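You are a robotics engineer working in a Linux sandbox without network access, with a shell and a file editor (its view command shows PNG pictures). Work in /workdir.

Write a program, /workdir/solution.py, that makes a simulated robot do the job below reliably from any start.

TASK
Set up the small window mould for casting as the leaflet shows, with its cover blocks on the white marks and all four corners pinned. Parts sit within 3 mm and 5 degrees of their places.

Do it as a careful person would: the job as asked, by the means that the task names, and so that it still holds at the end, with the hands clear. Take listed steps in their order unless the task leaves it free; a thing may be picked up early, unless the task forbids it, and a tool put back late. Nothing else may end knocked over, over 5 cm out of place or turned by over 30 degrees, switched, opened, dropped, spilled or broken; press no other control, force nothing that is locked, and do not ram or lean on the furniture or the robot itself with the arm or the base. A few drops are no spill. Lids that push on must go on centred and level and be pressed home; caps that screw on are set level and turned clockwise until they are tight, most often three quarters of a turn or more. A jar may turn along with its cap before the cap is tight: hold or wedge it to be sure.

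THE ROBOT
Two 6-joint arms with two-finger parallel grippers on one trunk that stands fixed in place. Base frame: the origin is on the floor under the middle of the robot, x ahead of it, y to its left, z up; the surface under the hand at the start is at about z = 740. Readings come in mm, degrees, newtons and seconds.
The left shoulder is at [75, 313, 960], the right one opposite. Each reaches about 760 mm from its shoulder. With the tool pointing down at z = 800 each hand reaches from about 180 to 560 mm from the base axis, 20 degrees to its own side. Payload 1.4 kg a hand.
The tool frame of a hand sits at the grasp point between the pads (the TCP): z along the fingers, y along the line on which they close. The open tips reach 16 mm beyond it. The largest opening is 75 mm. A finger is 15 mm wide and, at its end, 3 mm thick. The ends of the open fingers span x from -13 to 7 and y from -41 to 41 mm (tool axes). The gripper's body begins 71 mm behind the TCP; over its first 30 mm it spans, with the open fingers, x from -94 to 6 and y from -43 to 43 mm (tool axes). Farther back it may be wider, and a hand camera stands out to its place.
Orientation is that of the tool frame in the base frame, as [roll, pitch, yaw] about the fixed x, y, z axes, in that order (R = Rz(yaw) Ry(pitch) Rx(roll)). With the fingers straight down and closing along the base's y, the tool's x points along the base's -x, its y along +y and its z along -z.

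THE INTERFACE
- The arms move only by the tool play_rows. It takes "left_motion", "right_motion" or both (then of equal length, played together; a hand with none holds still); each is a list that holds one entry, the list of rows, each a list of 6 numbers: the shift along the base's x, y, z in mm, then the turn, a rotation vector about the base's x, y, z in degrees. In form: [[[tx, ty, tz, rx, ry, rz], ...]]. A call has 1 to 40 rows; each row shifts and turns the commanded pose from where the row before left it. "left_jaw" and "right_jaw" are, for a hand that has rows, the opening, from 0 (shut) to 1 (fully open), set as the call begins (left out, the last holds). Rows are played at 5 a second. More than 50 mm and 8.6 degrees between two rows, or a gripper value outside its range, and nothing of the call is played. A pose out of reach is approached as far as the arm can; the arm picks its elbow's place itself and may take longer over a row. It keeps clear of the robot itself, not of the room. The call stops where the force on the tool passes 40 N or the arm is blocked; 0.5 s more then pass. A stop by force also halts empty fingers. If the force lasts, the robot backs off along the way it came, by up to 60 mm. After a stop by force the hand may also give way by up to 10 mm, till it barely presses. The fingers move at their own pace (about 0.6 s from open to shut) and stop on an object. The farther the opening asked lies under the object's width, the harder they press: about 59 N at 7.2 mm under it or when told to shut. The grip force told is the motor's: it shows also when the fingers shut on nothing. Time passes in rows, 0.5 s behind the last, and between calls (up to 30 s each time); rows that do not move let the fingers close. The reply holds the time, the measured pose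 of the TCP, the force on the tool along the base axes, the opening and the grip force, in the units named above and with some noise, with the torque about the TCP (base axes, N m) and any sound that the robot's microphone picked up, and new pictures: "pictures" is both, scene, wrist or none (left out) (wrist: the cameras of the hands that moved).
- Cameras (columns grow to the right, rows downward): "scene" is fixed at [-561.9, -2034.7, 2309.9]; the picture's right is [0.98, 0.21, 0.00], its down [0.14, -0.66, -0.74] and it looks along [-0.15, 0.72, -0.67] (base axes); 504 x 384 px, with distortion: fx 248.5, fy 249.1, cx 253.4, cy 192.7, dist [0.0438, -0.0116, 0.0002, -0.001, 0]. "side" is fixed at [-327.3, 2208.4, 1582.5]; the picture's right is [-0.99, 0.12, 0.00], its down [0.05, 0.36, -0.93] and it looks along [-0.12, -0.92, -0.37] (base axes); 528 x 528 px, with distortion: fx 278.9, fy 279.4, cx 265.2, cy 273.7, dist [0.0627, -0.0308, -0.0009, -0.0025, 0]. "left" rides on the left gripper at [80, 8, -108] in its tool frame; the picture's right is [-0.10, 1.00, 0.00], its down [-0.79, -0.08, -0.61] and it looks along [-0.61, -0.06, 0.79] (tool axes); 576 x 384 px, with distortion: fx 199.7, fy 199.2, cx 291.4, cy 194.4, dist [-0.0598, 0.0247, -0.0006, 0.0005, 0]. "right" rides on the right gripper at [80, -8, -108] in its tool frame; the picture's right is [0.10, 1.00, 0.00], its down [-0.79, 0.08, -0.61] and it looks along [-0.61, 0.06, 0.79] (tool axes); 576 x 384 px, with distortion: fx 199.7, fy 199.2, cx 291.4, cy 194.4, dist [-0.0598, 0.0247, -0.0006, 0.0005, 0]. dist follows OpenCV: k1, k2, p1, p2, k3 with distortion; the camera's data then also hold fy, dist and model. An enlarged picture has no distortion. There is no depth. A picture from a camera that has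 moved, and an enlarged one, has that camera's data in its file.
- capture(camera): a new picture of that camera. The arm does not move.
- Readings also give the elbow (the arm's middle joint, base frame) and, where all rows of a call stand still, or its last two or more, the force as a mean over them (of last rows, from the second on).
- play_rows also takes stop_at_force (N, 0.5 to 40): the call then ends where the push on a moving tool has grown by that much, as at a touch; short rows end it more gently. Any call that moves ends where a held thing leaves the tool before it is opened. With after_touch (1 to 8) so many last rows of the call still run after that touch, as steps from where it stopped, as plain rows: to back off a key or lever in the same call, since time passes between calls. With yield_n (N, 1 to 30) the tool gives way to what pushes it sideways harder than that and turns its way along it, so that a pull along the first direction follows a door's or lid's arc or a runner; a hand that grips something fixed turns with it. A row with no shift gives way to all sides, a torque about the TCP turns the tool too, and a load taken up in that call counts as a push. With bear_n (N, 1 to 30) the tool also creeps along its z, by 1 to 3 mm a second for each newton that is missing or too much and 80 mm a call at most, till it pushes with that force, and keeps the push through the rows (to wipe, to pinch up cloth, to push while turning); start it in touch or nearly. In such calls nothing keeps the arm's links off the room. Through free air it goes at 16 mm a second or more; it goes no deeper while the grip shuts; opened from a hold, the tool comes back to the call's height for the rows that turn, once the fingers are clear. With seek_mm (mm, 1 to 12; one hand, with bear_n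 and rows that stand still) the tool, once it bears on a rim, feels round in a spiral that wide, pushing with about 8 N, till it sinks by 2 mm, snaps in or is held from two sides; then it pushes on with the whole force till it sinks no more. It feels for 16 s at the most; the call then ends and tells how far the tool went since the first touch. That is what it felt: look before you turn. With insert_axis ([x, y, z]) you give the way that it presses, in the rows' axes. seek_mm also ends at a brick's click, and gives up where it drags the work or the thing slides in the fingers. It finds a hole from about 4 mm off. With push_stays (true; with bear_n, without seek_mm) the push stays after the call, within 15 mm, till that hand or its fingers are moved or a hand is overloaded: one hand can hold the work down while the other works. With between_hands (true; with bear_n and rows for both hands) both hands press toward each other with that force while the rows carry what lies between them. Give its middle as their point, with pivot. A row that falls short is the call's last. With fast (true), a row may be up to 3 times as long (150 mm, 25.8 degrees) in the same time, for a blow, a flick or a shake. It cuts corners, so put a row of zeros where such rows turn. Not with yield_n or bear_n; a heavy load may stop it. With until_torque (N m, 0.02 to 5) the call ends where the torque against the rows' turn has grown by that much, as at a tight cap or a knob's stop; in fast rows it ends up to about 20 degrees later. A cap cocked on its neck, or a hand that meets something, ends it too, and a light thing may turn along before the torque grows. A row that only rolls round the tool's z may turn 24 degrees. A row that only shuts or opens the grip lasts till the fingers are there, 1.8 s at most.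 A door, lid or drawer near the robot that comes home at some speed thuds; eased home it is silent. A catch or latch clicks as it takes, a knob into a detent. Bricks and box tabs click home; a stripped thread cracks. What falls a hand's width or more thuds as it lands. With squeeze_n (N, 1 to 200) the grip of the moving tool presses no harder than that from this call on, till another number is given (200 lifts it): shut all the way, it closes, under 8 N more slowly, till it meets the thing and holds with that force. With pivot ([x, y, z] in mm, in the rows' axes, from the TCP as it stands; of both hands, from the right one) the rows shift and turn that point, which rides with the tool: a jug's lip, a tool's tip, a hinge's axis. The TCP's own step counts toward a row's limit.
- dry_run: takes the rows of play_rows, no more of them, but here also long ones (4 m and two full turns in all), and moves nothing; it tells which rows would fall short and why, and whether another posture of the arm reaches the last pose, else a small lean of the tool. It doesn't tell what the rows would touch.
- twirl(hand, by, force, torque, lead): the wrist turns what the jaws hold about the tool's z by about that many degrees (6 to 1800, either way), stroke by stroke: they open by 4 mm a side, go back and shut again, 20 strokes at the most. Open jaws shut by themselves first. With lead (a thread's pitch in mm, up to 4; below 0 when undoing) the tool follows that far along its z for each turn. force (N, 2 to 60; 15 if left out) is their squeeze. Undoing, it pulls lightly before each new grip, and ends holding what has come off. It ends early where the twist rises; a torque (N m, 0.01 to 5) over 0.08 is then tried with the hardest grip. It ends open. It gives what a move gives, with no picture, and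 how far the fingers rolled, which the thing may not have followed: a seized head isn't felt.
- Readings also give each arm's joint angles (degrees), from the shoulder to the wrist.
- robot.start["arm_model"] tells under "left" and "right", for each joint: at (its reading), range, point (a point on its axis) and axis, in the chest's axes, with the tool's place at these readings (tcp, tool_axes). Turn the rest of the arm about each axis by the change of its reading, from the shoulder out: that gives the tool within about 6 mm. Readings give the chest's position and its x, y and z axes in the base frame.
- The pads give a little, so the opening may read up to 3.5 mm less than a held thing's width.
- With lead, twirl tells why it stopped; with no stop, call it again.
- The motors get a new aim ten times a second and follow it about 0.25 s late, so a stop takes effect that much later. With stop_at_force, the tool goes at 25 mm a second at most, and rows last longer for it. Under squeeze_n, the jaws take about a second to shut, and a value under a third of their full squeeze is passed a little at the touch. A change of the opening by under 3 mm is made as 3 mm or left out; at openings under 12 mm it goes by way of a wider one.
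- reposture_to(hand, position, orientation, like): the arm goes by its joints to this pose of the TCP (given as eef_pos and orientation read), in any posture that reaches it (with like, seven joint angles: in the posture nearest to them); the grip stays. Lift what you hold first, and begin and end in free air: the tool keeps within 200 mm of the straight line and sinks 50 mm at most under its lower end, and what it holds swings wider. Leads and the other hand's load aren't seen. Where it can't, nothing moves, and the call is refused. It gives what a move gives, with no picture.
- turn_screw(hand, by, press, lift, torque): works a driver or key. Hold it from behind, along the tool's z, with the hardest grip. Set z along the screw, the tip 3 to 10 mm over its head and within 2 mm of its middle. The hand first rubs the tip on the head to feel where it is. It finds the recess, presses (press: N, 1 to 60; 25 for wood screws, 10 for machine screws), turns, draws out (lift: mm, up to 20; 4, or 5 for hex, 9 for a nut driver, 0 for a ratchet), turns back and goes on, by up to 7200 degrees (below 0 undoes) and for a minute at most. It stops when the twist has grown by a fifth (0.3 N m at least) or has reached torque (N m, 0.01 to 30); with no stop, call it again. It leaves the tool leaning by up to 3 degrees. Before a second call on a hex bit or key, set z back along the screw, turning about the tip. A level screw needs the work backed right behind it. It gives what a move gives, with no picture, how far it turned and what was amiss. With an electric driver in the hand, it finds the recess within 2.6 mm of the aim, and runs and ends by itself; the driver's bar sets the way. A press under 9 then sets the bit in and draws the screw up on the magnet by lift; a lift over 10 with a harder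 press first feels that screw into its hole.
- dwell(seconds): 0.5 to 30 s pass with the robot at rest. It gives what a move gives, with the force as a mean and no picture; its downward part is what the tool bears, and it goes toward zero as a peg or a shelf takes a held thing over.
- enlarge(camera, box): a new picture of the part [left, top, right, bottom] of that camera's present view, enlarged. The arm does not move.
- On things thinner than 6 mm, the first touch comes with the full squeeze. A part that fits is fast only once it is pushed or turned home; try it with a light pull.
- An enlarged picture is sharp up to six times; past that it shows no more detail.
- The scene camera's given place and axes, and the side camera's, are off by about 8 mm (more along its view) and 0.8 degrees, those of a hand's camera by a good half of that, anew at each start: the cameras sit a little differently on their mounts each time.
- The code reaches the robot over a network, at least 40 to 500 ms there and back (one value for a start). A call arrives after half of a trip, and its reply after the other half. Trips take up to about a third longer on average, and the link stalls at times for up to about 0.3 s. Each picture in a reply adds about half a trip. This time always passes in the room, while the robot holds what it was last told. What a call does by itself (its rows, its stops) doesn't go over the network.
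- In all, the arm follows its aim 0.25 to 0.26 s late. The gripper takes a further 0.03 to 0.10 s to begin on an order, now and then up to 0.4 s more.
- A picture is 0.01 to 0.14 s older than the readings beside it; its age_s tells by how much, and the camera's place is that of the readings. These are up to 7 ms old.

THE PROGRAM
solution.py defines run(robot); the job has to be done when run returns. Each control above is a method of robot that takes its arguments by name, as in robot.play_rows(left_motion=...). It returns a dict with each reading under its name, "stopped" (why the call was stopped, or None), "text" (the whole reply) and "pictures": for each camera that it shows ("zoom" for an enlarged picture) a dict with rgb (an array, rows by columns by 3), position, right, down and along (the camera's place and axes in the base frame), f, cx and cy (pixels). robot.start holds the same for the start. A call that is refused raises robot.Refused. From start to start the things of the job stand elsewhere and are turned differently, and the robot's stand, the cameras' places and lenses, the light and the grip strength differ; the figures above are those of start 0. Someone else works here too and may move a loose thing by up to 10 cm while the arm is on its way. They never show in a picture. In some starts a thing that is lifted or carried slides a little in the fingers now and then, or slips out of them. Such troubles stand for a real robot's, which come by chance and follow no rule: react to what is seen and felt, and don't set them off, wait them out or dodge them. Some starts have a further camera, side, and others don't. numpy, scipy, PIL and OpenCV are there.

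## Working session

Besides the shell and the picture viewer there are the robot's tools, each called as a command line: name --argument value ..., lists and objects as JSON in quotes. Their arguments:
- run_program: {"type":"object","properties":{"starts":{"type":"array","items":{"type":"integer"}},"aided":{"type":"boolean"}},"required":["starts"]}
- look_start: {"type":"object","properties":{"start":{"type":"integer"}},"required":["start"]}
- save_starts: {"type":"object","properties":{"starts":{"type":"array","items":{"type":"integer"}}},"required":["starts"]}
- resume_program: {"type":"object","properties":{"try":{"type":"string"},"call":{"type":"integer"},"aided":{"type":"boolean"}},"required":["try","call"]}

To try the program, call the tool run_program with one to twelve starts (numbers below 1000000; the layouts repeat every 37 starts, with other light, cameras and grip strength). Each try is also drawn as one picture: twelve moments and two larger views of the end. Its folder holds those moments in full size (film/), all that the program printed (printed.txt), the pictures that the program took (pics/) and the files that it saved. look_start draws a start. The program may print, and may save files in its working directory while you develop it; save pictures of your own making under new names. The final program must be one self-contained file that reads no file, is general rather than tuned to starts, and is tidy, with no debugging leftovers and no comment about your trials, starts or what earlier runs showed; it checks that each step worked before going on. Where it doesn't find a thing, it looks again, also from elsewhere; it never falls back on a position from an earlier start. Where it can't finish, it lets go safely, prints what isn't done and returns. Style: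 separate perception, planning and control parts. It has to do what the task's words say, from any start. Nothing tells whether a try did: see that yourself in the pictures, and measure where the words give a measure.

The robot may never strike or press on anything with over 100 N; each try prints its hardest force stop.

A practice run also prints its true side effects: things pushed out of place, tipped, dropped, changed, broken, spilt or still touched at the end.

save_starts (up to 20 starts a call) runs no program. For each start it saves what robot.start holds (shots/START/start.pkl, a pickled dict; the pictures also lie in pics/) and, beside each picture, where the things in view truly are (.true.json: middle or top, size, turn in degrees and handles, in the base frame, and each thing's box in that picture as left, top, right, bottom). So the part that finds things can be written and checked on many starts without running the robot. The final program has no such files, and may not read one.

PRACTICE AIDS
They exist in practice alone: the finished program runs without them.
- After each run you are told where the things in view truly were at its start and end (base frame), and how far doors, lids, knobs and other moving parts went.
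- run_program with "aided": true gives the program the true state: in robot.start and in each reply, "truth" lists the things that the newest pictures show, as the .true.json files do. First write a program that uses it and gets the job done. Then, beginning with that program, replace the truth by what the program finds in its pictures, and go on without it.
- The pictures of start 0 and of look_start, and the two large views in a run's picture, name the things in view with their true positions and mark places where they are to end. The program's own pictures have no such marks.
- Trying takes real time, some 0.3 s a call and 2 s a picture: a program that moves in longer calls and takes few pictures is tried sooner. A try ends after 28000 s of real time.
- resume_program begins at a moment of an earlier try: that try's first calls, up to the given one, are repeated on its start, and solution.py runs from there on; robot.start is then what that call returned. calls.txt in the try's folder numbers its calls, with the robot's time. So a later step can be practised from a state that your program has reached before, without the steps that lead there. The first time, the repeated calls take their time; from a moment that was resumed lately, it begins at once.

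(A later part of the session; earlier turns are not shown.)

run_program --starts '[25,50,51,54,55,58,59,60,63,65,67,68]'

```text
start 25: the program ran to its end; ended at 3292 s after 979 calls; force stops 0; side effects: none; picture: runs/048_start25/film.png
truly, at the start (base frame, mm): cover block middle [620.0, -332.0, 748.0], turned -112.0 degrees; cover block middle [524.0, -275.0, 748.0], turned -93.0 degrees; cover block middle [625.0, -283.0, 748.0], turned 143.0 degrees; cover block middle [545.0, -384.0, 748.0], turned -103.0 degrees; short grille bar middle [364.0, -171.0, 762.0], turned -12.0 degrees; short grille bar middle [356.0, -208.0, 762.0], turned -12.0 degrees; short grille bar middle [348.0, -246.0, 762.0], turned -12.0 degrees; short grille bar middle [341.0, -283.0, 762.0], turned -12.0 degrees; ribbed rod middle [333.0, -320.0, 759.0], turned -12.0 degrees; ribbed rod middle [325.0, -357.0, 759.0], turned -12.0 degrees; core frame middle [641.0, 84.0, 749.0], turned -97.0 degrees; long mould wall middle [391.0, 450.0, 765.0], turned 0.0 degrees; long mould wall middle [451.0, 583.0, 765.0], turned 14.0 degrees; short mould wall middle [347.0, 337.0, 767.0], turned 6.0 degrees; short mould wall middle [370.0, 398.0, 767.0], turned 0.0 degrees; corner pin middle [731.0, 347.0, 749.0], turned 47.0 degrees
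truly, at the end (base frame, mm): cover block middle [472.0, 199.0, 753.0], turned -90.0 degrees; cover block middle [473.0, 0.0, 753.0], turned 90.0 degrees; short grille bar middle [381.0, 166.0, 770.0], turned 0.0 degrees; short grille bar middle [379.0, 34.0, 770.0], turned 0.0 degrees; short grille bar middle [380.0, 122.0, 770.0], turned 0.0 degrees; short grille bar middle [381.0, 78.0, 770.0], turned 0.0 degrees; ribbed rod middle [473.0, 101.0, 758.0], turned 90.0 degrees; core frame middle [380.0, 100.0, 786.0], turned -90.0 degrees; long mould wall middle [530.0, 67.0, 764.0], turned -90.0 degrees; long mould wall middle [254.0, 99.0, 770.0], turned 90.0 degrees; short mould wall middle [347.0, 337.0, 767.0], turned 6.0 degrees; short mould wall middle [370.0, 398.0, 767.0], turned 0.0 degrees; corner pin middle [731.0, 347.0, 749.0], turned 47.0 degrees; corner pin middle [673.0, 417.0, 749.0], turned 38.0 degrees; corner pin middle [574.0, 276.0, 749.0], turned 109.0 degrees; corner pin middle [669.0, 243.0, 749.0], turned 39.0 degrees
EXC RuntimeError('dev limit') ['run:2945', 'run:2821', 'finish:2806', 'work:2776']
calls 979 t 3290.9 cpu 975 placed 12
wall {'reposture_to': 1, 'nreposture_to': 3, 'play_rows': 1122, 'nplay_rows': 602, 'play_rowsP': 260, 'nplay_rowsP': 231, 'enlarge': 79, 'nenlarge': 143}

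start 50: the program ran to its end; ended at 2607 s after 803 calls; force stops 0; side effects: none; picture: runs/048_start50/film.png
truly, at the start (base frame, mm): cover block middle [498.0, -194.0, 748.0], turned -26.0 degrees; cover block middle [559.0, -176.0, 748.0], turned 41.0 degrees; cover block middle [543.0, -287.0, 748.0], turned 80.0 degrees; cover block middle [496.0, -473.0, 748.0], turned 37.0 degrees; short grille bar middle [285.0, -191.0, 762.0], turned 5.0 degrees; short grille bar middle [288.0, -229.0, 762.0], turned 5.0 degrees; short grille bar middle [292.0, -267.0, 762.0], turned 5.0 degrees; short grille bar middle [296.0, -304.0, 762.0], turned 5.0 degrees; ribbed rod middle [299.0, -342.0, 759.0], turned 5.0 degrees; ribbed rod middle [303.0, -380.0, 759.0], turned 5.0 degrees; core frame middle [618.0, 5.0, 749.0], turned -90.0 degrees; long mould wall middle [441.0, 417.0, 765.0], turned 180.0 degrees; long mould wall middle [395.0, 469.0, 765.0], turned 0.0 degrees; short mould wall middle [388.0, 290.0, 767.0], turned 176.0 degrees; short mould wall middle [334.0, 350.0, 767.0], turned 3.0 degrees; corner pin middle [541.0, 531.0, 749.0], turned -12.0 degrees
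truly, at the end (base frame, mm): cover block middle [287.0, -49.0, 753.0], turned 90.0 degrees; short grille bar middle [379.0, -16.0, 770.0], turned 0.0 degrees; ribbed rod middle [287.0, 49.0, 758.0], turned 90.0 degrees; core frame middle [380.0, 51.0, 786.0], turned -90.0 degrees; long mould wall middle [253.0, 50.0, 770.0], turned 90.0 degrees; long mould wall middle [506.0, 50.0, 770.0], turned -90.0 degrees; short mould wall middle [380.0, -114.0, 772.0], turned 180.0 degrees; short mould wall middle [380.0, 211.0, 772.0], turned 0.0 degrees; corner pin middle [252.0, -114.0, 791.0], turned -51.0 degrees; corner pin middle [507.0, -114.0, 791.0], turned 62.0 degrees; bar rest middle [294.0, -286.0, 751.0], turned -85.0 degrees
STATE 802 cpu 208
calls 803 t 2607.1 cpu 206 placed 19
wall {'reposture_to': 1, 'nreposture_to': 2, 'play_rows': 1086, 'nplay_rows': 548, 'play_rowsP': 183, 'nplay_rowsP': 142, 'enlarge': 76, 'nenlarge': 111}

start 51: the program ran to its end; ended at 3079 s after 1042 calls; force stops 1, the hardest at 40 N; side effects: none; picture: runs/048_start51/film.png
truly, at the start (base frame, mm): cover block middle [557.0, -194.0, 748.0], turned -14.0 degrees; cover block middle [534.0, -384.0, 748.0], turned -26.0 degrees; cover block middle [584.0, -247.0, 748.0], turned 165.0 degrees; cover block middle [462.0, -480.0, 748.0], turned 103.0 degrees; short grille bar middle [294.0, -266.0, 762.0], turned 0.0 degrees; short grille bar middle [294.0, -304.0, 762.0], turned 0.0 degrees; short grille bar middle [294.0, -342.0, 762.0], turned 0.0 degrees; short grille bar middle [294.0, -380.0, 762.0], turned 0.0 degrees; ribbed rod middle [293.0, -418.0, 759.0], turned 0.0 degrees; ribbed rod middle [293.0, -456.0, 759.0], turned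 0.0 degrees; core frame middle [605.0, -29.0, 749.0], turned -88.0 degrees; long mould wall middle [331.0, 351.0, 765.0], turned 0.0 degrees; long mould wall middle [317.0, 431.0, 765.0], turned -9.0 degrees; short mould wall middle [309.0, 231.0, 767.0], turned -1.0 degrees; short mould wall middle [320.0, 304.0, 767.0], turned 1.0 degrees; corner pin middle [617.0, 161.0, 749.0], turned 5.0 degrees
truly, at the end (base frame, mm): cover block middle [421.0, 101.0, 753.0], turned -90.0 degrees; cover block middle [237.0, 101.0, 753.0], turned -90.0 degrees; cover block middle [421.0, -101.0, 753.0], turned -90.0 degrees; cover block middle [237.0, -99.0, 753.0], turned 90.0 degrees; short grille bar middle [332.0, 66.0, 770.0], turned 0.0 degrees; short grille bar middle [330.0, -66.0, 770.0], turned -180.0 degrees; short grille bar middle [330.0, 21.0, 770.0], turned 0.0 degrees; short grille bar middle [330.0, -22.0, 770.0], turned 0.0 degrees; ribbed rod middle [237.0, 0.0, 758.0], turned 90.0 degrees; ribbed rod middle [421.0, 0.0, 758.0], turned 90.0 degrees; core frame middle [330.0, 0.0, 786.0], turned -90.0 degrees; long mould wall middle [456.0, 0.0, 770.0], turned -90.0 degrees; long mould wall middle [203.0, -1.0, 770.0], turned 90.0 degrees; short mould wall middle [329.0, -164.0, 772.0], turned 180.0 degrees; short mould wall middle [331.0, 163.0, 772.0], turned 0.0 degrees; corner pin middle [458.0, 165.0, 791.0], turned -46.0 degrees
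STATE 1041 cpu 344
calls 1042 t 3078.5 cpu 342 placed 19
wall {'reposture_to': 1, 'nreposture_to': 4, 'play_rows': 1303, 'nplay_rows': 718, 'play_rowsP': 207, 'nplay_rowsP': 182, 'enlarge': 70, 'nenlarge': 138}

start 54: the program ran to its end; ended at 3021 s after 978 calls; force stops 0; side effects: none; picture: runs/048_start54/film.png
truly, at the start (base frame, mm): cover block middle [526.0, -207.0, 748.0], turned -90.0 degrees; cover block middle [627.0, -203.0, 748.0], turned -29.0 degrees; cover block middle [574.0, -135.0, 748.0], turned -8.0 degrees; cover block middle [582.0, -375.0, 748.0], turned 132.0 degrees; short grille bar middle [364.0, -160.0, 762.0], turned -8.0 degrees; short grille bar middle [359.0, -197.0, 762.0], turned -8.0 degrees; short grille bar middle [354.0, -235.0, 762.0], turned -8.0 degrees; short grille bar middle [348.0, -273.0, 762.0], turned -8.0 degrees; ribbed rod middle [343.0, -310.0, 759.0], turned -8.0 degrees; ribbed rod middle [338.0, -348.0, 759.0], turned -8.0 degrees; core frame middle [635.0, 100.0, 749.0], turned -90.0 degrees; long mould wall middle [395.0, 458.0, 765.0], turned 0.0 degrees; long mould wall middle [363.0, 548.0, 765.0], turned -11.0 degrees; short mould wall middle [367.0, 334.0, 767.0], turned -5.0 degrees; short mould wall middle [329.0, 398.0, 767.0], turned 4.0 degrees; corner pin middle [583.0, 250.0, 749.0], turned -55.0 degrees
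truly, at the end (base frame, mm): cover block middle [473.0, 0.0, 753.0], turned -90.0 degrees; cover block middle [288.0, 199.0, 753.0], turned -90.0 degrees; cover block middle [289.0, 2.0, 753.0], turned 90.0 degrees; short grille bar middle [380.0, 121.0, 770.0], turned 0.0 degrees; short grille bar middle [379.0, 165.0, 770.0], turned 0.0 degrees; short grille bar middle [381.0, 34.0, 770.0], turned 0.0 degrees; short grille bar middle [380.0, 77.0, 770.0], turned 0.0 degrees; ribbed rod middle [288.0, 100.0, 758.0], turned 90.0 degrees; ribbed rod middle [473.0, 98.0, 758.0], turned -90.0 degrees; core frame middle [379.0, 100.0, 786.0], turned -90.0 degrees; long mould wall middle [254.0, 101.0, 770.0], turned 90.0 degrees; long mould wall middle [507.0, 100.0, 770.0], turned -90.0 degrees; short mould wall middle [380.0, 263.0, 772.0], turned 0.0 degrees; short mould wall middle [381.0, -62.0, 772.0], turned 180.0 degrees; corner pin middle [508.0, -64.0, 791.0], turned 30.0 degrees; corner pin middle [253.0, 265.0, 791.0], turned 14.0 degrees
STATE 977 cpu 293
calls 978 t 3020.9 cpu 290 placed 19
wall {'reposture_to': 1, 'nreposture_to': 2, 'play_rows': 1223, 'nplay_rows': 661, 'play_rowsP': 220, 'nplay_rowsP': 193, 'enlarge': 60, 'nenlarge': 122}

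start 55: the program ran to its end; ended at 1554 s after 510 calls; force stops 0; side effects: none; picture: runs/048_start55/film.png
truly, at the start (base frame, mm): cover block middle [615.0, -131.0, 748.0], turned 108.0 degrees; cover block middle [302.0, -429.0, 748.0], turned 35.0 degrees; cover block middle [373.0, -415.0, 748.0], turned 8.0 degrees; cover block middle [509.0, -245.0, 748.0], turned 91.0 degrees; short grille bar middle [228.0, -173.0, 762.0], turned 5.0 degrees; short grille bar middle [231.0, -211.0, 762.0], turned 5.0 degrees; short grille bar middle [235.0, -249.0, 762.0], turned 5.0 degrees; short grille bar middle [239.0, -287.0, 762.0], turned 5.0 degrees; ribbed rod middle [242.0, -325.0, 759.0], turned 5.0 degrees; ribbed rod middle [246.0, -362.0, 759.0], turned 5.0 degrees; core frame middle [584.0, 22.0, 749.0], turned -86.0 degrees; long mould wall middle [332.0, 437.0, 765.0], turned 8.0 degrees; long mould wall middle [393.0, 577.0, 765.0], turned -11.0 degrees; short mould wall middle [321.0, 286.0, 767.0], turned -174.0 degrees; short mould wall middle [325.0, 356.0, 767.0], turned 0.0 degrees; corner pin middle [665.0, 267.0, 749.0], turned -126.0 degrees
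truly, at the end (base frame, mm): cover block middle [423.0, -50.0, 753.0], turned 90.0 degrees; short grille bar middle [330.0, -16.0, 771.0], turned 0.0 degrees; short grille bar middle [330.0, 115.0, 770.0], turned 0.0 degrees; short grille bar middle [235.0, -249.0, 762.0], turned 5.0 degrees; short grille bar middle [328.0, 72.0, 770.0], turned 0.0 degrees; ribbed rod middle [239.0, 51.0, 758.0], turned 90.0 degrees; ribbed rod middle [422.0, 50.0, 758.0], turned 90.0 degrees; core frame middle [584.0, 22.0, 749.0], turned -86.0 degrees; long mould wall middle [332.0, 437.0, 765.0], turned 8.0 degrees; long mould wall middle [393.0, 577.0, 765.0], turned -11.0 degrees; short mould wall middle [321.0, 286.0, 767.0], turned -174.0 degrees; short mould wall middle [325.0, 356.0, 767.0], turned 0.0 degrees; bar rest middle [237.0, -268.0, 751.0], turned -85.0 degrees; mould pallet middle [330.0, 50.0, 764.0], turned -90.0 degrees
Not done: 4 of 4 x corner pin
calls 510 t 1554.3 cpu 154 placed 9
wall {'reposture_to': 1, 'nreposture_to': 2, 'play_rows': 599, 'nplay_rows': 343, 'play_rowsP': 144, 'nplay_rowsP': 102, 'enlarge': 43, 'nenlarge': 63}

start 58: the program ran to its end; ended at 3154 s after 1076 calls; force stops 0; side effects: none; picture: runs/048_start58/film.png
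truly, at the start (base frame, mm): cover block middle [605.0, -82.0, 748.0], turned -15.0 degrees; cover block middle [555.0, -268.0, 748.0], turned 32.0 degrees; cover block middle [665.0, -94.0, 748.0], turned 14.0 degrees; cover block middle [510.0, -65.0, 748.0], turned 155.0 degrees; short grille bar middle [391.0, -130.0, 762.0], turned -13.0 degrees; short grille bar middle [382.0, -167.0, 762.0], turned -13.0 degrees; short grille bar middle [373.0, -204.0, 762.0], turned -13.0 degrees; short grille bar middle [365.0, -241.0, 762.0], turned -13.0 degrees; ribbed rod middle [356.0, -278.0, 759.0], turned -13.0 degrees; ribbed rod middle [347.0, -315.0, 759.0], turned -13.0 degrees; core frame middle [601.0, 133.0, 749.0], turned -88.0 degrees; long mould wall middle [312.0, 513.0, 765.0], turned -2.0 degrees; long mould wall middle [410.0, 646.0, 765.0], turned -6.0 degrees; short mould wall middle [340.0, 374.0, 767.0], turned 1.0 degrees; short mould wall middle [295.0, 428.0, 767.0], turned 1.0 degrees; corner pin middle [596.0, 361.0, 749.0], turned -99.0 degrees
truly, at the end (base frame, mm): cover block middle [238.0, 49.0, 753.0], turned 90.0 degrees; cover block middle [239.0, 249.0, 753.0], turned -90.0 degrees; short grille bar middle [328.0, 215.0, 770.0], turned 0.0 degrees; short grille bar middle [330.0, 84.0, 770.0], turned 0.0 degrees; short grille bar middle [330.0, 172.0, 770.0], turned 0.0 degrees; short grille bar middle [330.0, 128.0, 770.0], turned 0.0 degrees; ribbed rod middle [423.0, 150.0, 758.0], turned 90.0 degrees; ribbed rod middle [239.0, 150.0, 758.0], turned -90.0 degrees; core frame middle [330.0, 149.0, 786.0], turned -90.0 degrees; long mould wall middle [204.0, 150.0, 770.0], turned 90.0 degrees; long mould wall middle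 [457.0, 149.0, 770.0], turned -90.0 degrees; short mould wall middle [330.0, 313.0, 772.0], turned 0.0 degrees; short mould wall middle [331.0, -14.0, 772.0], turned -180.0 degrees; corner pin middle [203.0, -15.0, 791.0], turned -135.0 degrees; corner pin middle [458.0, 313.0, 791.0], turned 4.0 degrees; corner pin middle [202.0, 314.0, 791.0], turned -16.0 degrees
STATE 1075 cpu 315
calls 1076 t 3153.5 cpu 312 placed 19
wall {'reposture_to': 1, 'nreposture_to': 2, 'play_rows': 1357, 'nplay_rows': 744, 'play_rowsP': 208, 'nplay_rowsP': 185, 'enlarge': 69, 'nenlarge': 145}

start 59: the program ran to its end; ended at 135 s after 46 calls; force stops 0; side effects: none; picture: runs/048_start59/film.png
truly, at the start (base frame, mm): cover block middle [528.0, -318.0, 748.0], turned -114.0 degrees; cover block middle [562.0, -480.0, 748.0], turned -52.0 degrees; cover block middle [421.0, -278.0, 748.0], turned 149.0 degrees; cover block middle [618.0, -341.0, 748.0], turned -178.0 degrees; short grille bar middle [266.0, -302.0, 762.0], turned 12.0 degrees; short grille bar middle [274.0, -339.0, 762.0], turned 12.0 degrees; short grille bar middle [282.0, -377.0, 762.0], turned 12.0 degrees; short grille bar middle [290.0, -414.0, 762.0], turned 12.0 degrees; ribbed rod middle [298.0, -451.0, 759.0], turned 12.0 degrees; ribbed rod middle [306.0, -488.0, 759.0], turned 12.0 degrees; core frame middle [590.0, -159.0, 749.0], turned -97.0 degrees; long mould wall middle [319.0, 302.0, 765.0], turned 0.0 degrees; long mould wall middle [326.0, 369.0, 765.0], turned 2.0 degrees; short mould wall middle [331.0, 185.0, 767.0], turned 1.0 degrees; short mould wall middle [312.0, 240.0, 767.0], turned -4.0 degrees; corner pin middle [579.0, 50.0, 749.0], turned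 76.0 degrees
truly, at the end (base frame, mm): cover block middle [528.0, -318.0, 748.0], turned -114.0 degrees; cover block middle [562.0, -480.0, 748.0], turned -52.0 degrees; cover block middle [421.0, -278.0, 748.0], turned 149.0 degrees; cover block middle [618.0, -341.0, 748.0], turned -178.0 degrees; short grille bar middle [266.0, -302.0, 762.0], turned 12.0 degrees; short grille bar middle [274.0, -339.0, 762.0], turned 12.0 degrees; short grille bar middle [282.0, -377.0, 762.0], turned 12.0 degrees; short grille bar middle [290.0, -414.0, 762.0], turned 12.0 degrees; ribbed rod middle [298.0, -451.0, 759.0], turned 12.0 degrees; ribbed rod middle [306.0, -488.0, 759.0], turned 12.0 degrees; core frame middle [590.0, -159.0, 749.0], turned -97.0 degrees; long mould wall middle [319.0, 302.0, 765.0], turned 0.0 degrees; long mould wall middle [326.0, 369.0, 765.0], turned 2.0 degrees; short mould wall middle [331.0, 185.0, 767.0], turned 1.0 degrees; short mould wall middle [312.0, 240.0, 767.0], turned -4.0 degrees; bar rest middle [286.0, -395.0, 751.0], turned -78.0 degrees
Not done: nothing is set up, as the left camera does not make out the mould
calls 46 t 135.3 cpu 11 placed 0
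wall {'reposture_to': 1, 'nreposture_to': 2, 'play_rows': 51, 'nplay_rows': 25, 'play_rowsP': 40, 'nplay_rowsP': 19}

start 60: the program ran to its end; ended at 3566 s after 1054 calls; force stops 0; side effects: none; picture: runs/048_start60/film.png
truly, at the start (base frame, mm): cover block middle [437.0, -113.0, 748.0], turned 25.0 degrees; cover block middle [612.0, 4.0, 748.0], turned 65.0 degrees; cover block middle [560.0, -53.0, 748.0], turned 106.0 degrees; cover block middle [303.0, -395.0, 748.0], turned -91.0 degrees; short grille bar middle [301.0, -109.0, 762.0], turned -6.0 degrees; short grille bar middle [297.0, -147.0, 762.0], turned -6.0 degrees; short grille bar middle [293.0, -184.0, 762.0], turned -6.0 degrees; short grille bar middle [290.0, -222.0, 762.0], turned -6.0 degrees; ribbed rod middle [286.0, -260.0, 759.0], turned -6.0 degrees; ribbed rod middle [282.0, -298.0, 759.0], turned -6.0 degrees; core frame middle [585.0, 150.0, 749.0], turned -90.0 degrees; long mould wall middle [455.0, 669.0, 765.0], turned -17.0 degrees; long mould wall middle [377.0, 551.0, 765.0], turned 0.0 degrees; short mould wall middle [294.0, 376.0, 767.0], turned 5.0 degrees; short mould wall middle [303.0, 486.0, 767.0], turned 5.0 degrees; corner pin middle [549.0, 337.0, 749.0], turned 52.0 degrees
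truly, at the end (base frame, mm): cover block middle [237.0, 48.0, 753.0], turned -90.0 degrees; cover block middle [423.0, 51.0, 753.0], turned 90.0 degrees; short grille bar middle [328.0, 84.0, 770.0], turned 0.0 degrees; short grille bar middle [330.0, 215.0, 770.0], turned 0.0 degrees; short grille bar middle [330.0, 128.0, 770.0], turned 0.0 degrees; short grille bar middle [330.0, 172.0, 770.0], turned 0.0 degrees; ribbed rod middle [236.0, 150.0, 758.0], turned 90.0 degrees; ribbed rod middle [422.0, 151.0, 758.0], turned 90.0 degrees; core frame middle [330.0, 150.0, 786.0], turned -90.0 degrees; long mould wall middle [457.0, 150.0, 770.0], turned -90.0 degrees; long mould wall middle [204.0, 150.0, 770.0], turned 90.0 degrees; short mould wall middle [331.0, -14.0, 772.0], turned -180.0 degrees; short mould wall middle [331.0, 314.0, 772.0], turned 0.0 degrees; corner pin middle [459.0, -15.0, 791.0], turned 138.0 degrees; corner pin middle [203.0, -15.0, 791.0], turned -85.0 degrees; bar rest middle [291.0, -209.0, 751.0], turned -96.0 degrees
STATE 1053 cpu 316
calls 1054 t 3565.5 cpu 313 placed 19
wall {'reposture_to': 1, 'nreposture_to': 2, 'play_rows': 1402, 'nplay_rows': 723, 'play_rowsP': 226, 'nplay_rowsP': 185, 'enlarge': 92, 'nenlarge': 144}

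start 63: the program ran to its end; ended at 3186 s after 1082 calls; force stops 0; side effects: none; picture: runs/048_start63/film.png
truly, at the start (base frame, mm): cover block middle [305.0, -520.0, 748.0], turned -171.0 degrees; cover block middle [565.0, -176.0, 748.0], turned 62.0 degrees; cover block middle [522.0, -483.0, 748.0], turned -110.0 degrees; cover block middle [542.0, -272.0, 748.0], turned -19.0 degrees; short grille bar middle [292.0, -225.0, 762.0], turned -6.0 degrees; short grille bar middle [288.0, -263.0, 762.0], turned -6.0 degrees; short grille bar middle [284.0, -301.0, 762.0], turned -6.0 degrees; short grille bar middle [280.0, -339.0, 762.0], turned -6.0 degrees; ribbed rod middle [276.0, -376.0, 759.0], turned -6.0 degrees; ribbed rod middle [272.0, -414.0, 759.0], turned -6.0 degrees; core frame middle [576.0, 13.0, 749.0], turned -88.0 degrees; long mould wall middle [344.0, 342.0, 765.0], turned -1.0 degrees; long mould wall middle [409.0, 459.0, 765.0], turned 3.0 degrees; short mould wall middle [337.0, 236.0, 767.0], turned -4.0 degrees; short mould wall middle [309.0, 293.0, 767.0], turned -2.0 degrees; corner pin middle [624.0, 277.0, 749.0], turned -125.0 degrees
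truly, at the end (base frame, mm): cover block middle [238.0, 100.0, 753.0], turned -90.0 degrees; cover block middle [422.0, 100.0, 753.0], turned -90.0 degrees; cover block middle [239.0, -100.0, 753.0], turned -90.0 degrees; short grille bar middle [330.0, -66.0, 770.0], turned 0.0 degrees; short grille bar middle [330.0, 22.0, 770.0], turned 0.0 degrees; short grille bar middle [328.0, -22.0, 770.0], turned 0.0 degrees; short grille bar middle [329.0, 66.0, 770.0], turned 0.0 degrees; ribbed rod middle [238.0, -1.0, 758.0], turned 90.0 degrees; ribbed rod middle [422.0, -1.0, 758.0], turned 90.0 degrees; core frame middle [330.0, 0.0, 786.0], turned -90.0 degrees; long mould wall middle [457.0, 0.0, 770.0], turned -90.0 degrees; long mould wall middle [204.0, 0.0, 770.0], turned 90.0 degrees; short mould wall middle [331.0, -163.0, 772.0], turned -180.0 degrees; short mould wall middle [330.0, 164.0, 772.0], turned 0.0 degrees; corner pin middle [202.0, 165.0, 791.0], turned 1.0 degrees; corner pin middle [458.0, 165.0, 791.0], turned -2.0 degrees
EXC RuntimeError('dev limit') ['run:2945', 'run:2821', 'finish:2806', 'work:2776']
calls 1082 t 3185.7 cpu 283 placed 18
wall {'reposture_to': 2, 'nreposture_to': 4, 'play_rows': 1300, 'nplay_rows': 716, 'play_rowsP': 249, 'nplay_rowsP': 228, 'enlarge': 65, 'nenlarge': 134}

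start 65: the program ran to its end; ended at 2940 s after 923 calls; force stops 0; side effects: none; picture: runs/048_start65/film.png
truly, at the start (base frame, mm): cover block middle [344.0, -542.0, 748.0], turned 65.0 degrees; cover block middle [669.0, -452.0, 748.0], turned -47.0 degrees; cover block middle [553.0, -277.0, 748.0], turned -122.0 degrees; cover block middle [612.0, -307.0, 748.0], turned 180.0 degrees; short grille bar middle [405.0, -241.0, 762.0], turned 9.0 degrees; short grille bar middle [411.0, -278.0, 762.0], turned 9.0 degrees; short grille bar middle [417.0, -316.0, 762.0], turned 9.0 degrees; short grille bar middle [424.0, -353.0, 762.0], turned 9.0 degrees; ribbed rod middle [430.0, -391.0, 759.0], turned 9.0 degrees; ribbed rod middle [436.0, -428.0, 759.0], turned 9.0 degrees; core frame middle [653.0, -16.0, 749.0], turned -92.0 degrees; long mould wall middle [395.0, 359.0, 765.0], turned 0.0 degrees; long mould wall middle [485.0, 430.0, 765.0], turned -4.0 degrees; short mould wall middle [381.0, 244.0, 767.0], turned -4.0 degrees; short mould wall middle [386.0, 311.0, 767.0], turned -1.0 degrees; corner pin middle [608.0, 154.0, 749.0], turned -37.0 degrees
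truly, at the end (base frame, mm): cover block middle [288.0, -100.0, 753.0], turned 90.0 degrees; cover block middle [288.0, 101.0, 753.0], turned 90.0 degrees; cover block middle [472.0, 98.0, 753.0], turned -90.0 degrees; cover block middle [472.0, -101.0, 753.0], turned 90.0 degrees; short grille bar middle [379.0, 66.0, 770.0], turned 0.0 degrees; short grille bar middle [379.0, -66.0, 770.0], turned 0.0 degrees; short grille bar middle [379.0, -21.0, 770.0], turned 0.0 degrees; short grille bar middle [381.0, 22.0, 770.0], turned 0.0 degrees; ribbed rod middle [288.0, -1.0, 758.0], turned 90.0 degrees; ribbed rod middle [472.0, -1.0, 758.0], turned 90.0 degrees; core frame middle [380.0, 0.0, 786.0], turned -90.0 degrees; long mould wall middle [507.0, 1.0, 770.0], turned -90.0 degrees; long mould wall middle [254.0, 0.0, 770.0], turned 90.0 degrees; short mould wall middle [380.0, -164.0, 772.0], turned -180.0 degrees; short mould wall middle [380.0, 162.0, 772.0], turned 0.0 degrees; corner pin middle [508.0, -164.0, 791.0], turned 75.0 degrees
STATE 922 cpu 280
calls 923 t 2939.9 cpu 277 placed 19
wall {'reposture_to': 1, 'nreposture_to': 3, 'play_rows': 1250, 'nplay_rows': 639, 'play_rowsP': 206, 'nplay_rowsP': 160, 'enlarge': 71, 'nenlarge': 121}

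start 67: the program ran to its end; ended at 3225 s after 1033 calls; force stops 0; side effects: none; picture: runs/048_start67/film.png
truly, at the start (base frame, mm): cover block middle [538.0, -63.0, 748.0], turned 149.0 degrees; cover block middle [494.0, -223.0, 748.0], turned 154.0 degrees; cover block middle [563.0, -200.0, 748.0], turned 141.0 degrees; cover block middle [433.0, -173.0, 748.0], turned 180.0 degrees; short grille bar middle [258.0, -126.0, 762.0], turned 3.0 degrees; short grille bar middle [260.0, -164.0, 762.0], turned 3.0 degrees; short grille bar middle [262.0, -202.0, 762.0], turned 3.0 degrees; short grille bar middle [264.0, -240.0, 762.0], turned 3.0 degrees; ribbed rod middle [267.0, -278.0, 759.0], turned 3.0 degrees; ribbed rod middle [269.0, -315.0, 759.0], turned 3.0 degrees; core frame middle [586.0, 95.0, 749.0], turned -84.0 degrees; long mould wall middle [345.0, 458.0, 765.0], turned 0.0 degrees; long mould wall middle [334.0, 608.0, 765.0], turned 41.0 degrees; short mould wall middle [306.0, 335.0, 767.0], turned 4.0 degrees; short mould wall middle [304.0, 395.0, 767.0], turned -3.0 degrees; corner pin middle [529.0, 250.0, 749.0], turned -94.0 degrees
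truly, at the end (base frame, mm): cover block middle [421.0, 1.0, 753.0], turned 90.0 degrees; cover block middle [238.0, 1.0, 753.0], turned 90.0 degrees; short grille bar middle [331.0, 78.0, 770.0], turned 0.0 degrees; short grille bar middle [329.0, 166.0, 770.0], turned 0.0 degrees; short grille bar middle [330.0, 34.0, 770.0], turned 0.0 degrees; short grille bar middle [329.0, 122.0, 770.0], turned 0.0 degrees; ribbed rod middle [421.0, 100.0, 758.0], turned -90.0 degrees; ribbed rod middle [238.0, 101.0, 758.0], turned 90.0 degrees; core frame middle [330.0, 100.0, 786.0], turned -90.0 degrees; long mould wall middle [203.0, 100.0, 770.0], turned 90.0 degrees; long mould wall middle [456.0, 99.0, 770.0], turned -90.0 degrees; short mould wall middle [329.0, 263.0, 772.0], turned 0.0 degrees; short mould wall middle [330.0, -63.0, 772.0], turned 180.0 degrees; corner pin middle [202.0, 264.0, 791.0], turned -58.0 degrees; corner pin middle [202.0, -64.0, 791.0], turned -174.0 degrees; corner pin middle [458.0, -64.0, 791.0], turned 12.0 degrees
STATE 1032 cpu 278
calls 1033 t 3225.3 cpu 276 placed 19
wall {'reposture_to': 1, 'nreposture_to': 2, 'play_rows': 1386, 'nplay_rows': 725, 'play_rowsP': 201, 'nplay_rowsP': 170, 'enlarge': 73, 'nenlarge': 136}

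start 68: the program ran to its end; ended at 3924 s after 1353 calls; force stops 0; side effects: none; picture: runs/048_start68/film.png
truly, at the start (base frame, mm): cover block middle [540.0, -36.0, 748.0], turned 28.0 degrees; cover block middle [501.0, -231.0, 748.0], turned -88.0 degrees; cover block middle [594.0, -71.0, 748.0], turned -8.0 degrees; cover block middle [400.0, -401.0, 748.0], turned 165.0 degrees; short grille bar middle [315.0, -124.0, 762.0], turned -1.0 degrees; short grille bar middle [314.0, -162.0, 762.0], turned -1.0 degrees; short grille bar middle [314.0, -200.0, 762.0], turned -1.0 degrees; short grille bar middle [313.0, -238.0, 762.0], turned -1.0 degrees; ribbed rod middle [313.0, -276.0, 759.0], turned -1.0 degrees; ribbed rod middle [312.0, -314.0, 759.0], turned -1.0 degrees; core frame middle [583.0, 118.0, 749.0], turned -91.0 degrees; long mould wall middle [406.0, 460.0, 765.0], turned 176.0 degrees; long mould wall middle [361.0, 548.0, 765.0], turned -2.0 degrees; short mould wall middle [291.0, 327.0, 767.0], turned -2.0 degrees; short mould wall middle [315.0, 381.0, 767.0], turned -2.0 degrees; corner pin middle [651.0, 448.0, 749.0], turned -113.0 degrees
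truly, at the end (base frame, mm): short grille bar middle [331.0, 165.0, 770.0], turned 0.0 degrees; core frame middle [330.0, 100.0, 786.0], turned -90.0 degrees; long mould wall middle [204.0, 100.0, 770.0], turned 90.0 degrees; long mould wall middle [456.0, 99.0, 770.0], turned -90.0 degrees; short mould wall middle [329.0, 263.0, 772.0], turned 0.0 degrees; short mould wall middle [330.0, -64.0, 772.0], turned -180.0 degrees; corner pin middle [203.0, -65.0, 791.0], turned -43.0 degrees; corner pin middle [457.0, 264.0, 792.0], turned 54.0 degrees; corner pin middle [458.0, -65.0, 791.0], turned 105.0 degrees; bar rest middle [314.0, -218.0, 751.0], turned -91.0 degrees; pin block middle [540.0, 365.0, 757.0], turned -90.0 degrees
STATE 1352 cpu 426
calls 1353 t 3924.0 cpu 424 placed 19
wall {'reposture_to': 1, 'nreposture_to': 4, 'play_rows': 1604, 'nplay_rows': 919, 'play_rowsP': 254, 'nplay_rowsP': 236, 'enlarge': 91, 'nenlarge': 194}
```

```bash
cd /workdir && export OMP_NUM_THREADS=1 && cat runs/048_start59/log.txt | cut -c1-120 | head -30; B=1 python dev/s.py 048 55 | grep -v 'REVIEW.*True' | cut -c1-170 | head -40
```

```text
Not done: nothing is set up, as the left camera does not make out the mould
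calls 46 t 135.3 cpu 11 placed 0
wall {'reposture_to': 1, 'nreposture_to': 2, 'play_rows': 51, 'nplay_rows': 25, 'play_rowsP': 40, 'nplay_rowsP': 19}
== start55
169 block r5.3 [285 -181]24>[92 -100]24
  a cover block is not where it was
   stock cover block [((285.0), (-180.0), (0.9), (0.6))] FALLEN
   IDENT 199 cover block at [287 -179 3] z-axis [0 0 1]
199 block r6.8 [287 -179]24>[92 -100]24
  a cover block has slid too far in the fingers
   IDENT 243 cover block at [289 -181 3] z-axis [-0 0 1]
431 bar r3.9 [-86 -336]6>[0 22]6 OFF[-5.7 0.5 0] [5.7 0]
  a grille bar is off its place
485 bar l4.6 [-96 -299]31>[0 -22]6
  SHORTROW 491 left hand out of reach, approached as far as the arm can: row 7 (row 7: the arm would meet the robot's body; short by 5.0 mm and 0.0 degrees) [('left', [23
  the left arm stopped: it does not get any farther
  SHORTROW 492 left hand out of reach, approached as far as the arm can: row 1 (row 1: the arm would meet the robot's body; short by 15.0 mm and 2.0 degrees) [('left', [2
  the left arm stopped: it does not get any farther
  SHORTROW 493 left hand out of reach, approached as far as the arm can: row 1 (row 1: the arm would meet the robot's body; short by 16.0 mm and 2.0 degrees) [('left', [2
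  the left arm stopped: it does not get any farther
  SHORTROW 494 left hand out of reach, approached as far as the arm can: row 1 (row 1: the arm would meet the robot's body; short by 16.0 mm and 2.0 degrees) [('left', [2
  the left arm stopped: it does not get any farther
  SHORTROW 495 left hand out of reach, approached as far as the arm can: row 1 (row 1: the arm would meet the robot's body; short by 17.0 mm and 2.0 degrees) [('left', [2
  the left arm stopped: it does not get any farther
  SHORTROW 496 left hand out of reach, approached as far as the arm can: row 1 (row 1: the arm would meet the robot's body; short by 15.0 mm and 2.0 degrees) [('left', [2
  the left arm stopped: it does not get any farther
  SHORTROW 497 left hand out of reach, approached as far as the arm can: row 1 (row 1: the arm would meet the robot's body; short by 17.0 mm and 2.0 degrees) [('left', [2
  the left arm stopped: it does not get any farther
  SHORTROW 498 left hand out of reach, approached as far as the arm can: row 1 (row 1: the arm would meet the robot's body; short by 16.0 mm and 2.0 degrees) [('left', [2
  the left arm stopped: it does not get any farther
  SHORTROW 499 left hand out of reach, approached as far as the arm can: row 1 (row 1: the arm would meet the robot's body; short by 16.0 mm and 2.0 degrees) [('left', [2
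  the left arm stopped: it does not get any farther
  SHORTROW 500 left hand out of reach, approached as far as the arm can: row 1 (row 1: the arm would meet the robot's body; short by 16.0 mm and 2.0 degrees) [('left', [2
  the left arm stopped: it does not get any farther
  SHORTROW 501 left hand out of reach, approached as far as the arm can: row 1 (row 1: the arm would meet the robot's body; short by 15.0 mm and 2.0 degrees) [('left', [2
  the left arm stopped: it does not get any farther
  SHORTROW 502 left hand out of reach, approached as far as the arm can: row 1 (row 1: the arm would meet the robot's body; short by 15.0 mm and 2.0 degrees) [('left', [2
  the left arm stopped: it does not get any farther
  SHORTROW 503 left hand out of reach, approached as far as the arm can: row 1 (row 1: the arm would meet the robot's body; short by 18.0 mm and 2.0 degrees) [('left', [2
  the left arm stopped: it does not get any farther
  SHORTROW 504 left hand out of reach, approached as far as the arm can: row 1 (row 1: the arm would meet the robot's body; short by 15.0 mm and 2.0 degrees) [('left', [2
  the left arm stopped: it does not get any farther
  SHORTROW 505 left hand out of reach, approached as far as the arm can: row 1 (row 1: the arm would meet the robot's body; short by 15.0 mm and 2.0 degrees) [('left', [2
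```

```bash
cd /workdir && export OMP_NUM_THREADS=1 && B=1 python dev/s.py 048 63 25 | grep -v 'REVIEW.*True' | cut -c1-170 | head -90
```

```text
== start25
   stock pin block [] SHORT
   stock bar rest [((-36.0), (-365.0), (0.65), (0.62))]
   stock grille bar [((-39.0), (-384.0), (1.0), (0.86)), ((-24.0), (-308.0), (0.97), (0.77))
   stock ribbed rod [((-44.0), (-421.0), (0.98), (0.83)), ((-59.0), (-456.0), (0.84), (0.75)
   stock corner pin [((204.0), (179.0), (0.98), (0.83)), ((295.0), (134.0), (0.95), (0.81)),
   stock cover block [((239.0), (-432.0), (0.93), (0.75)), ((143.0), (-374.0), (0.91), (0.68
   stock pin block [] SHORT
   stock pin block [] SHORT
143 block r9.7 [143 -374]0>[-27 -22]0 stage OFF[2.2 0.9 0.1] [2.4 0.3]
251 block r11.2 [239 -432]18>[1 -7]18 stage OFF[2.1 0.8 0.1] [2.2 0.3]
   IDENT 342 corner pin at [357 240 4] z-axis [0.8 -0.6 -0]
346 rod r4.4 [-56 -457]0>[-92 0]15 OFF[1.5 3.3 0.1] [3.4 0.2]
  a ribbed rod is off its place
549 bar r3.9 [-24 -310]0>[0 -66]0 OFF[2.5 0.3 0] [2.5 0]
  a grille bar is off its place
640 long l8.4 [11 342]24>[171 -36]24 stage OFF[1.3 -2.4 0.3] [2.7 0.3]
668 long l3.5 [172 -38]6>[-118 0]6
  the left arm stopped: stopped in row 9 (left hand): the held thing left the tool; the commanded pose is now the measured one
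   stock long wall [((153.0), (-45.0), (0.96), (0.56))] FALLEN
   IDENT 696 long wall at [159 -50 5] z-axis [-1 0 -0.3]
773 long l3.6 [-178 454]12>[-118 0]12 F[2.7 2.2 15.2] ok
  no long wall can be taken to its place
   stock long wall [((125.0), (-43.0), (0.64), (0.42)), ((129.0), (-19.0), (0.64), (0.4)), (
   IDENT 833 long wall at [156 -33 25] z-axis [-0.8 0 0.6]
837 long l6.6 [156 -32]53>[118 0]6
  a long wall is not where it was
   stock long wall [((146.0), (-95.0), (0.65), (0.31)), ((139.0), (47.0), (0.54), (0.3)), ((
   IDENT 863 no long wall at [147 -95 7]
   IDENT 867 no long wall at [139 47 32]
   IDENT 872 no long wall at [151 -250 2]
   stock long wall [((104.0), (-23.0), (0.59), (0.08))] FALLEN
   IDENT 885 no long wall at [104 -23 39]
   stock long wall [((119.0), (-59.0), (0.67), (0.14)), ((146.0), (-129.0), (0.58), (0.27)),
   IDENT 927 no long wall at [127 -45 30]
   IDENT 932 no long wall at [146 -129 9]
   IDENT 937 no long wall at [184 -33 -2]
   stock long wall [((154.0), (-34.0), (0.82), (0.59))] FALLEN
   IDENT 979 long wall at [158 -23 11] z-axis [-1 0 -0.2]
  EXC RuntimeError('dev limit') ['run:2945', 'run:2821', 'finish:2806', 'work:2776']
  calls 979 t 3290.9 cpu 975 placed 12
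== start63
   stock corner pin [((286.0), (283.0), (0.84), (0.8)), ((234.0), (352.0), (0.83), (0.83)), 
   stock cover block [((-23.0), (-520.0), (0.91), (0.78)), ((236.0), (-176.0), (0.87), (0.82
   stock corner pin [] FALLEN
   stock corner pin [] FALLEN
   stock corner pin [] FALLEN
   stock corner pin [] FALLEN
224 rod r4.4 [-57 -415]15>[92 0]0 OFF[-1.1 -3.8 -0] [3.9 0.8]
  a ribbed rod is off its place
435 frame l4.9 [245 14]30>[0 0]30
  SHORTROW 453 left hand out of reach, approached as far as the arm can: row 7 (row 7: the arm would meet the robot's body; short by 9.0 mm and 1.0 degrees) [('left', [31
  the left arm stopped: it does not get any farther
   IDENT 474 core frame at [246 13 5] z-axis [-0 0 1]
488 frame l6.4 [246 13]30>[0 0]30
  SHORTROW 509 left hand out of reach, approached as far as the arm can: row 5 (row 5: the arm would meet the robot's body; short by 4.0 mm and 1.0 degrees) [('left', [31
  the left arm stopped: it does not get any farther
   IDENT 531 core frame at [244 14 4] z-axis [-0 0 1]
580 long l9.1 [80 451]42>[199 -96]42 stage OFF[-1.2 2.3 0] [2.6 0.1]
639 long l3.3 [14 335]6>[118 0]6 F[2.4 -0.2 16.3] ok
687 short l4.9 [8 230]24>[-0 -158]24 OFF[-1.1 -1.8 -0.1] [2.2 0.2]
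  a short wall is off its place
850 pin l13.2 [267 166]20>[199 132]20 stage OFF[3.7 -1 0.2] [3.8 0.8]
919 pin l14.8 [286 283]20>[102 299]20 stage OFF[-1.1 4.8 0] [4.8 1.8]
   stock corner pin [] FALLEN
   stock corner pin [] FALLEN
   stock corner pin [] FALLEN
  EXC RuntimeError('dev limit') ['run:2945', 'run:2821', 'finish:2806', 'work:2776']
  calls 1082 t 3185.7 cpu 283 placed 18
```

```bash
cd /workdir && export OMP_NUM_THREADS=1 && sed -n '/^MOVE 485/,/SHORTROW 494/p' runs/048_start55/log.txt | cut -c1-330; grep -h SHORTROW runs/048_start63/log.txt | cut -c1-330; sed -n '/^MOVE 435/,/SHORTROW/p' runs/048_start63/log.txt | cut -c1-120; grep -c SHORTROW runs/04[68]*/log.txt | grep -v ':0'; grep -n "TRUNK" -A3 src/c_parts.py; tail -n 22 runs/048_start55/calls.txt | head -8 | cut -c1-250
```

```text
MOVE 485 grille bar left risk4.6 [ -96. -299.] lean31 -> [  0. -22.] lean6 goal grip[-0.5  0.  12. ] askew0
    settle 488 x1 [-0.7  1.6  0.3  0.   0.  -0. ]
    look 489 l fix[-0.4  0.2  1.  -0.1 -0.  -0.1]
      measure n115 sup0.79 sc-1 d[-0.1  0.5 -0.   0.   0.  -0. ] sig[0.9 0.8 0.3] cam[-0.  -0.   0.2]
    settle 490 x1 [ 0.4 -0.8 -0.9 -0.1 -0.1 -0.1]
SHORTROW 491 left hand out of reach, approached as far as the arm can: row 7 (row 7: the arm would meet the robot's body; short by 5.0 mm and 0.0 degrees) [('left', [239.0, -230.1, 771.8], [62.6, 61.5, 0.0, 66.3, 29.5, 73.9, 68.0])]
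the left arm stopped: it does not get any farther
RECOVER 491 [(None, True, 25.3), (None, False, 30.2)]
SHORTROW 492 left hand out of reach, approached as far as the arm can: row 1 (row 1: the arm would meet the robot's body; short by 15.0 mm and 2.0 degrees) [('left', [239.1, -230.6, 771.3], [62.6, 61.6, 0.0, 66.1, 29.6, 73.9, 68.0])]
the left arm stopped: it does not get any farther
RECOVER 492 [(None, True, 25.3), (None, False, 30.2)]
SHORTROW 493 left hand out of reach, approached as far as the arm can: row 1 (row 1: the arm would meet the robot's body; short by 16.0 mm and 2.0 degrees) [('left', [239.0, -230.7, 771.3], [62.6, 61.6, 0.0, 66.1, 29.6, 73.9, 68.0])]
the left arm stopped: it does not get any farther
RECOVER 493 [(None, True, 25.3), (None, False, 30.2)]
SHORTROW 494 left hand out of reach, approached as far as the arm can: row 1 (row 1: the arm would meet the robot's body; short by 16.0 mm and 2.0 degrees) [('left', [239.0, -230.8, 771.3], [62.6, 61.7, 0.0, 66.1, 29.6, 73.9, 68.0])]
SHORTROW 453 left hand out of reach, approached as far as the arm can: row 7 (row 7: the arm would meet the robot's body; short by 9.0 mm and 1.0 degrees) [('left', [317.7, -16.4, 809.6], [55.4, 27.1, 0.0, 113.8, 16.3, 112.1, 47.3])]
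SHORTROW 509 left hand out of reach, approached as far as the arm can: row 5 (row 5: the arm would meet the robot's body; short by 4.0 mm and 1.0 degrees) [('left', [315.0, -17.0, 813.9], [56.0, 26.1, 0.0, 114.3, 16.4, 112.7, 47.4])]
MOVE 435 core frame left risk4.9 [245.  14.] lean30 -> [0. 0.] lean30 goal grip[ 1.5  0.  12.5] askew0
    settle 438 x1 [ 2.  -1.8  4.  -0.3 -0.5 -0.1]
    look 439 l fix[ 0.2  0.7  0.9 -0.2 -0.   0. ]
      measure n913 sup0.97 sc384 d[ 0.2 -0.   0.   0.1  0.1  0. ] sig[0.3 0.9 0.3] cam[ 0.1 -0.1 -0.1]
    settle 441 x2 [-0.8 -0.   0.3  0.1  0.1  0.2]
  picked 444 opening 15.6
    settle 447 x2 [-0.7 -0.4 -0.9  0.2 -0.  -0.2]
    look 448 l fix[-0.9 -0.4 -0.8 -0.  -0.2 -0. ]
      measure n1137 sup0.97 sc481 d[-2.5  0.7 -2.   0.4  0.3 -0. ] sig[0.1 0.1 0.1] cam[ 0. -0.  0.]
    settle 451 x3 [-0.5 -0.9  0.2 -0.1  0.   0.1]
SHORTROW 453 left hand out of reach, approached as far as the arm can: row 7 (row 7: the arm would meet the robot's body
runs/048_start55/log.txt:20
runs/048_start63/log.txt:2
160:TRUNK = Kind('trunk', Shape([box(-160, 160, -435, 435, 797, 858)], spacing=3),
161-             hull=[box(-160, 160, -435, 435, 797, 858), box(-70, 20, -50, 50, 858, 1500)]
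162-             + mirrored([box(22, 98, 262, 338, 858, 915), box(10, 110, 250, 350, 915, 1000)], 'y'))
163-BENCH_BACK = Kind('back of the bench', Shape([box(388, 700, -175, 350, TABLE, 270), box(335, 700, -620, -280, TABLE, 46)], spacing=50))
489 1526.3 s play_rows
490 1530.5 s play_rows
491 1532.8 s play_rows
492 1533.9 s play_rows
493 1535.0 s play_rows
494 1536.2 s play_rows
495 1537.3 s play_rows
496 1538.4 s play_rows
```

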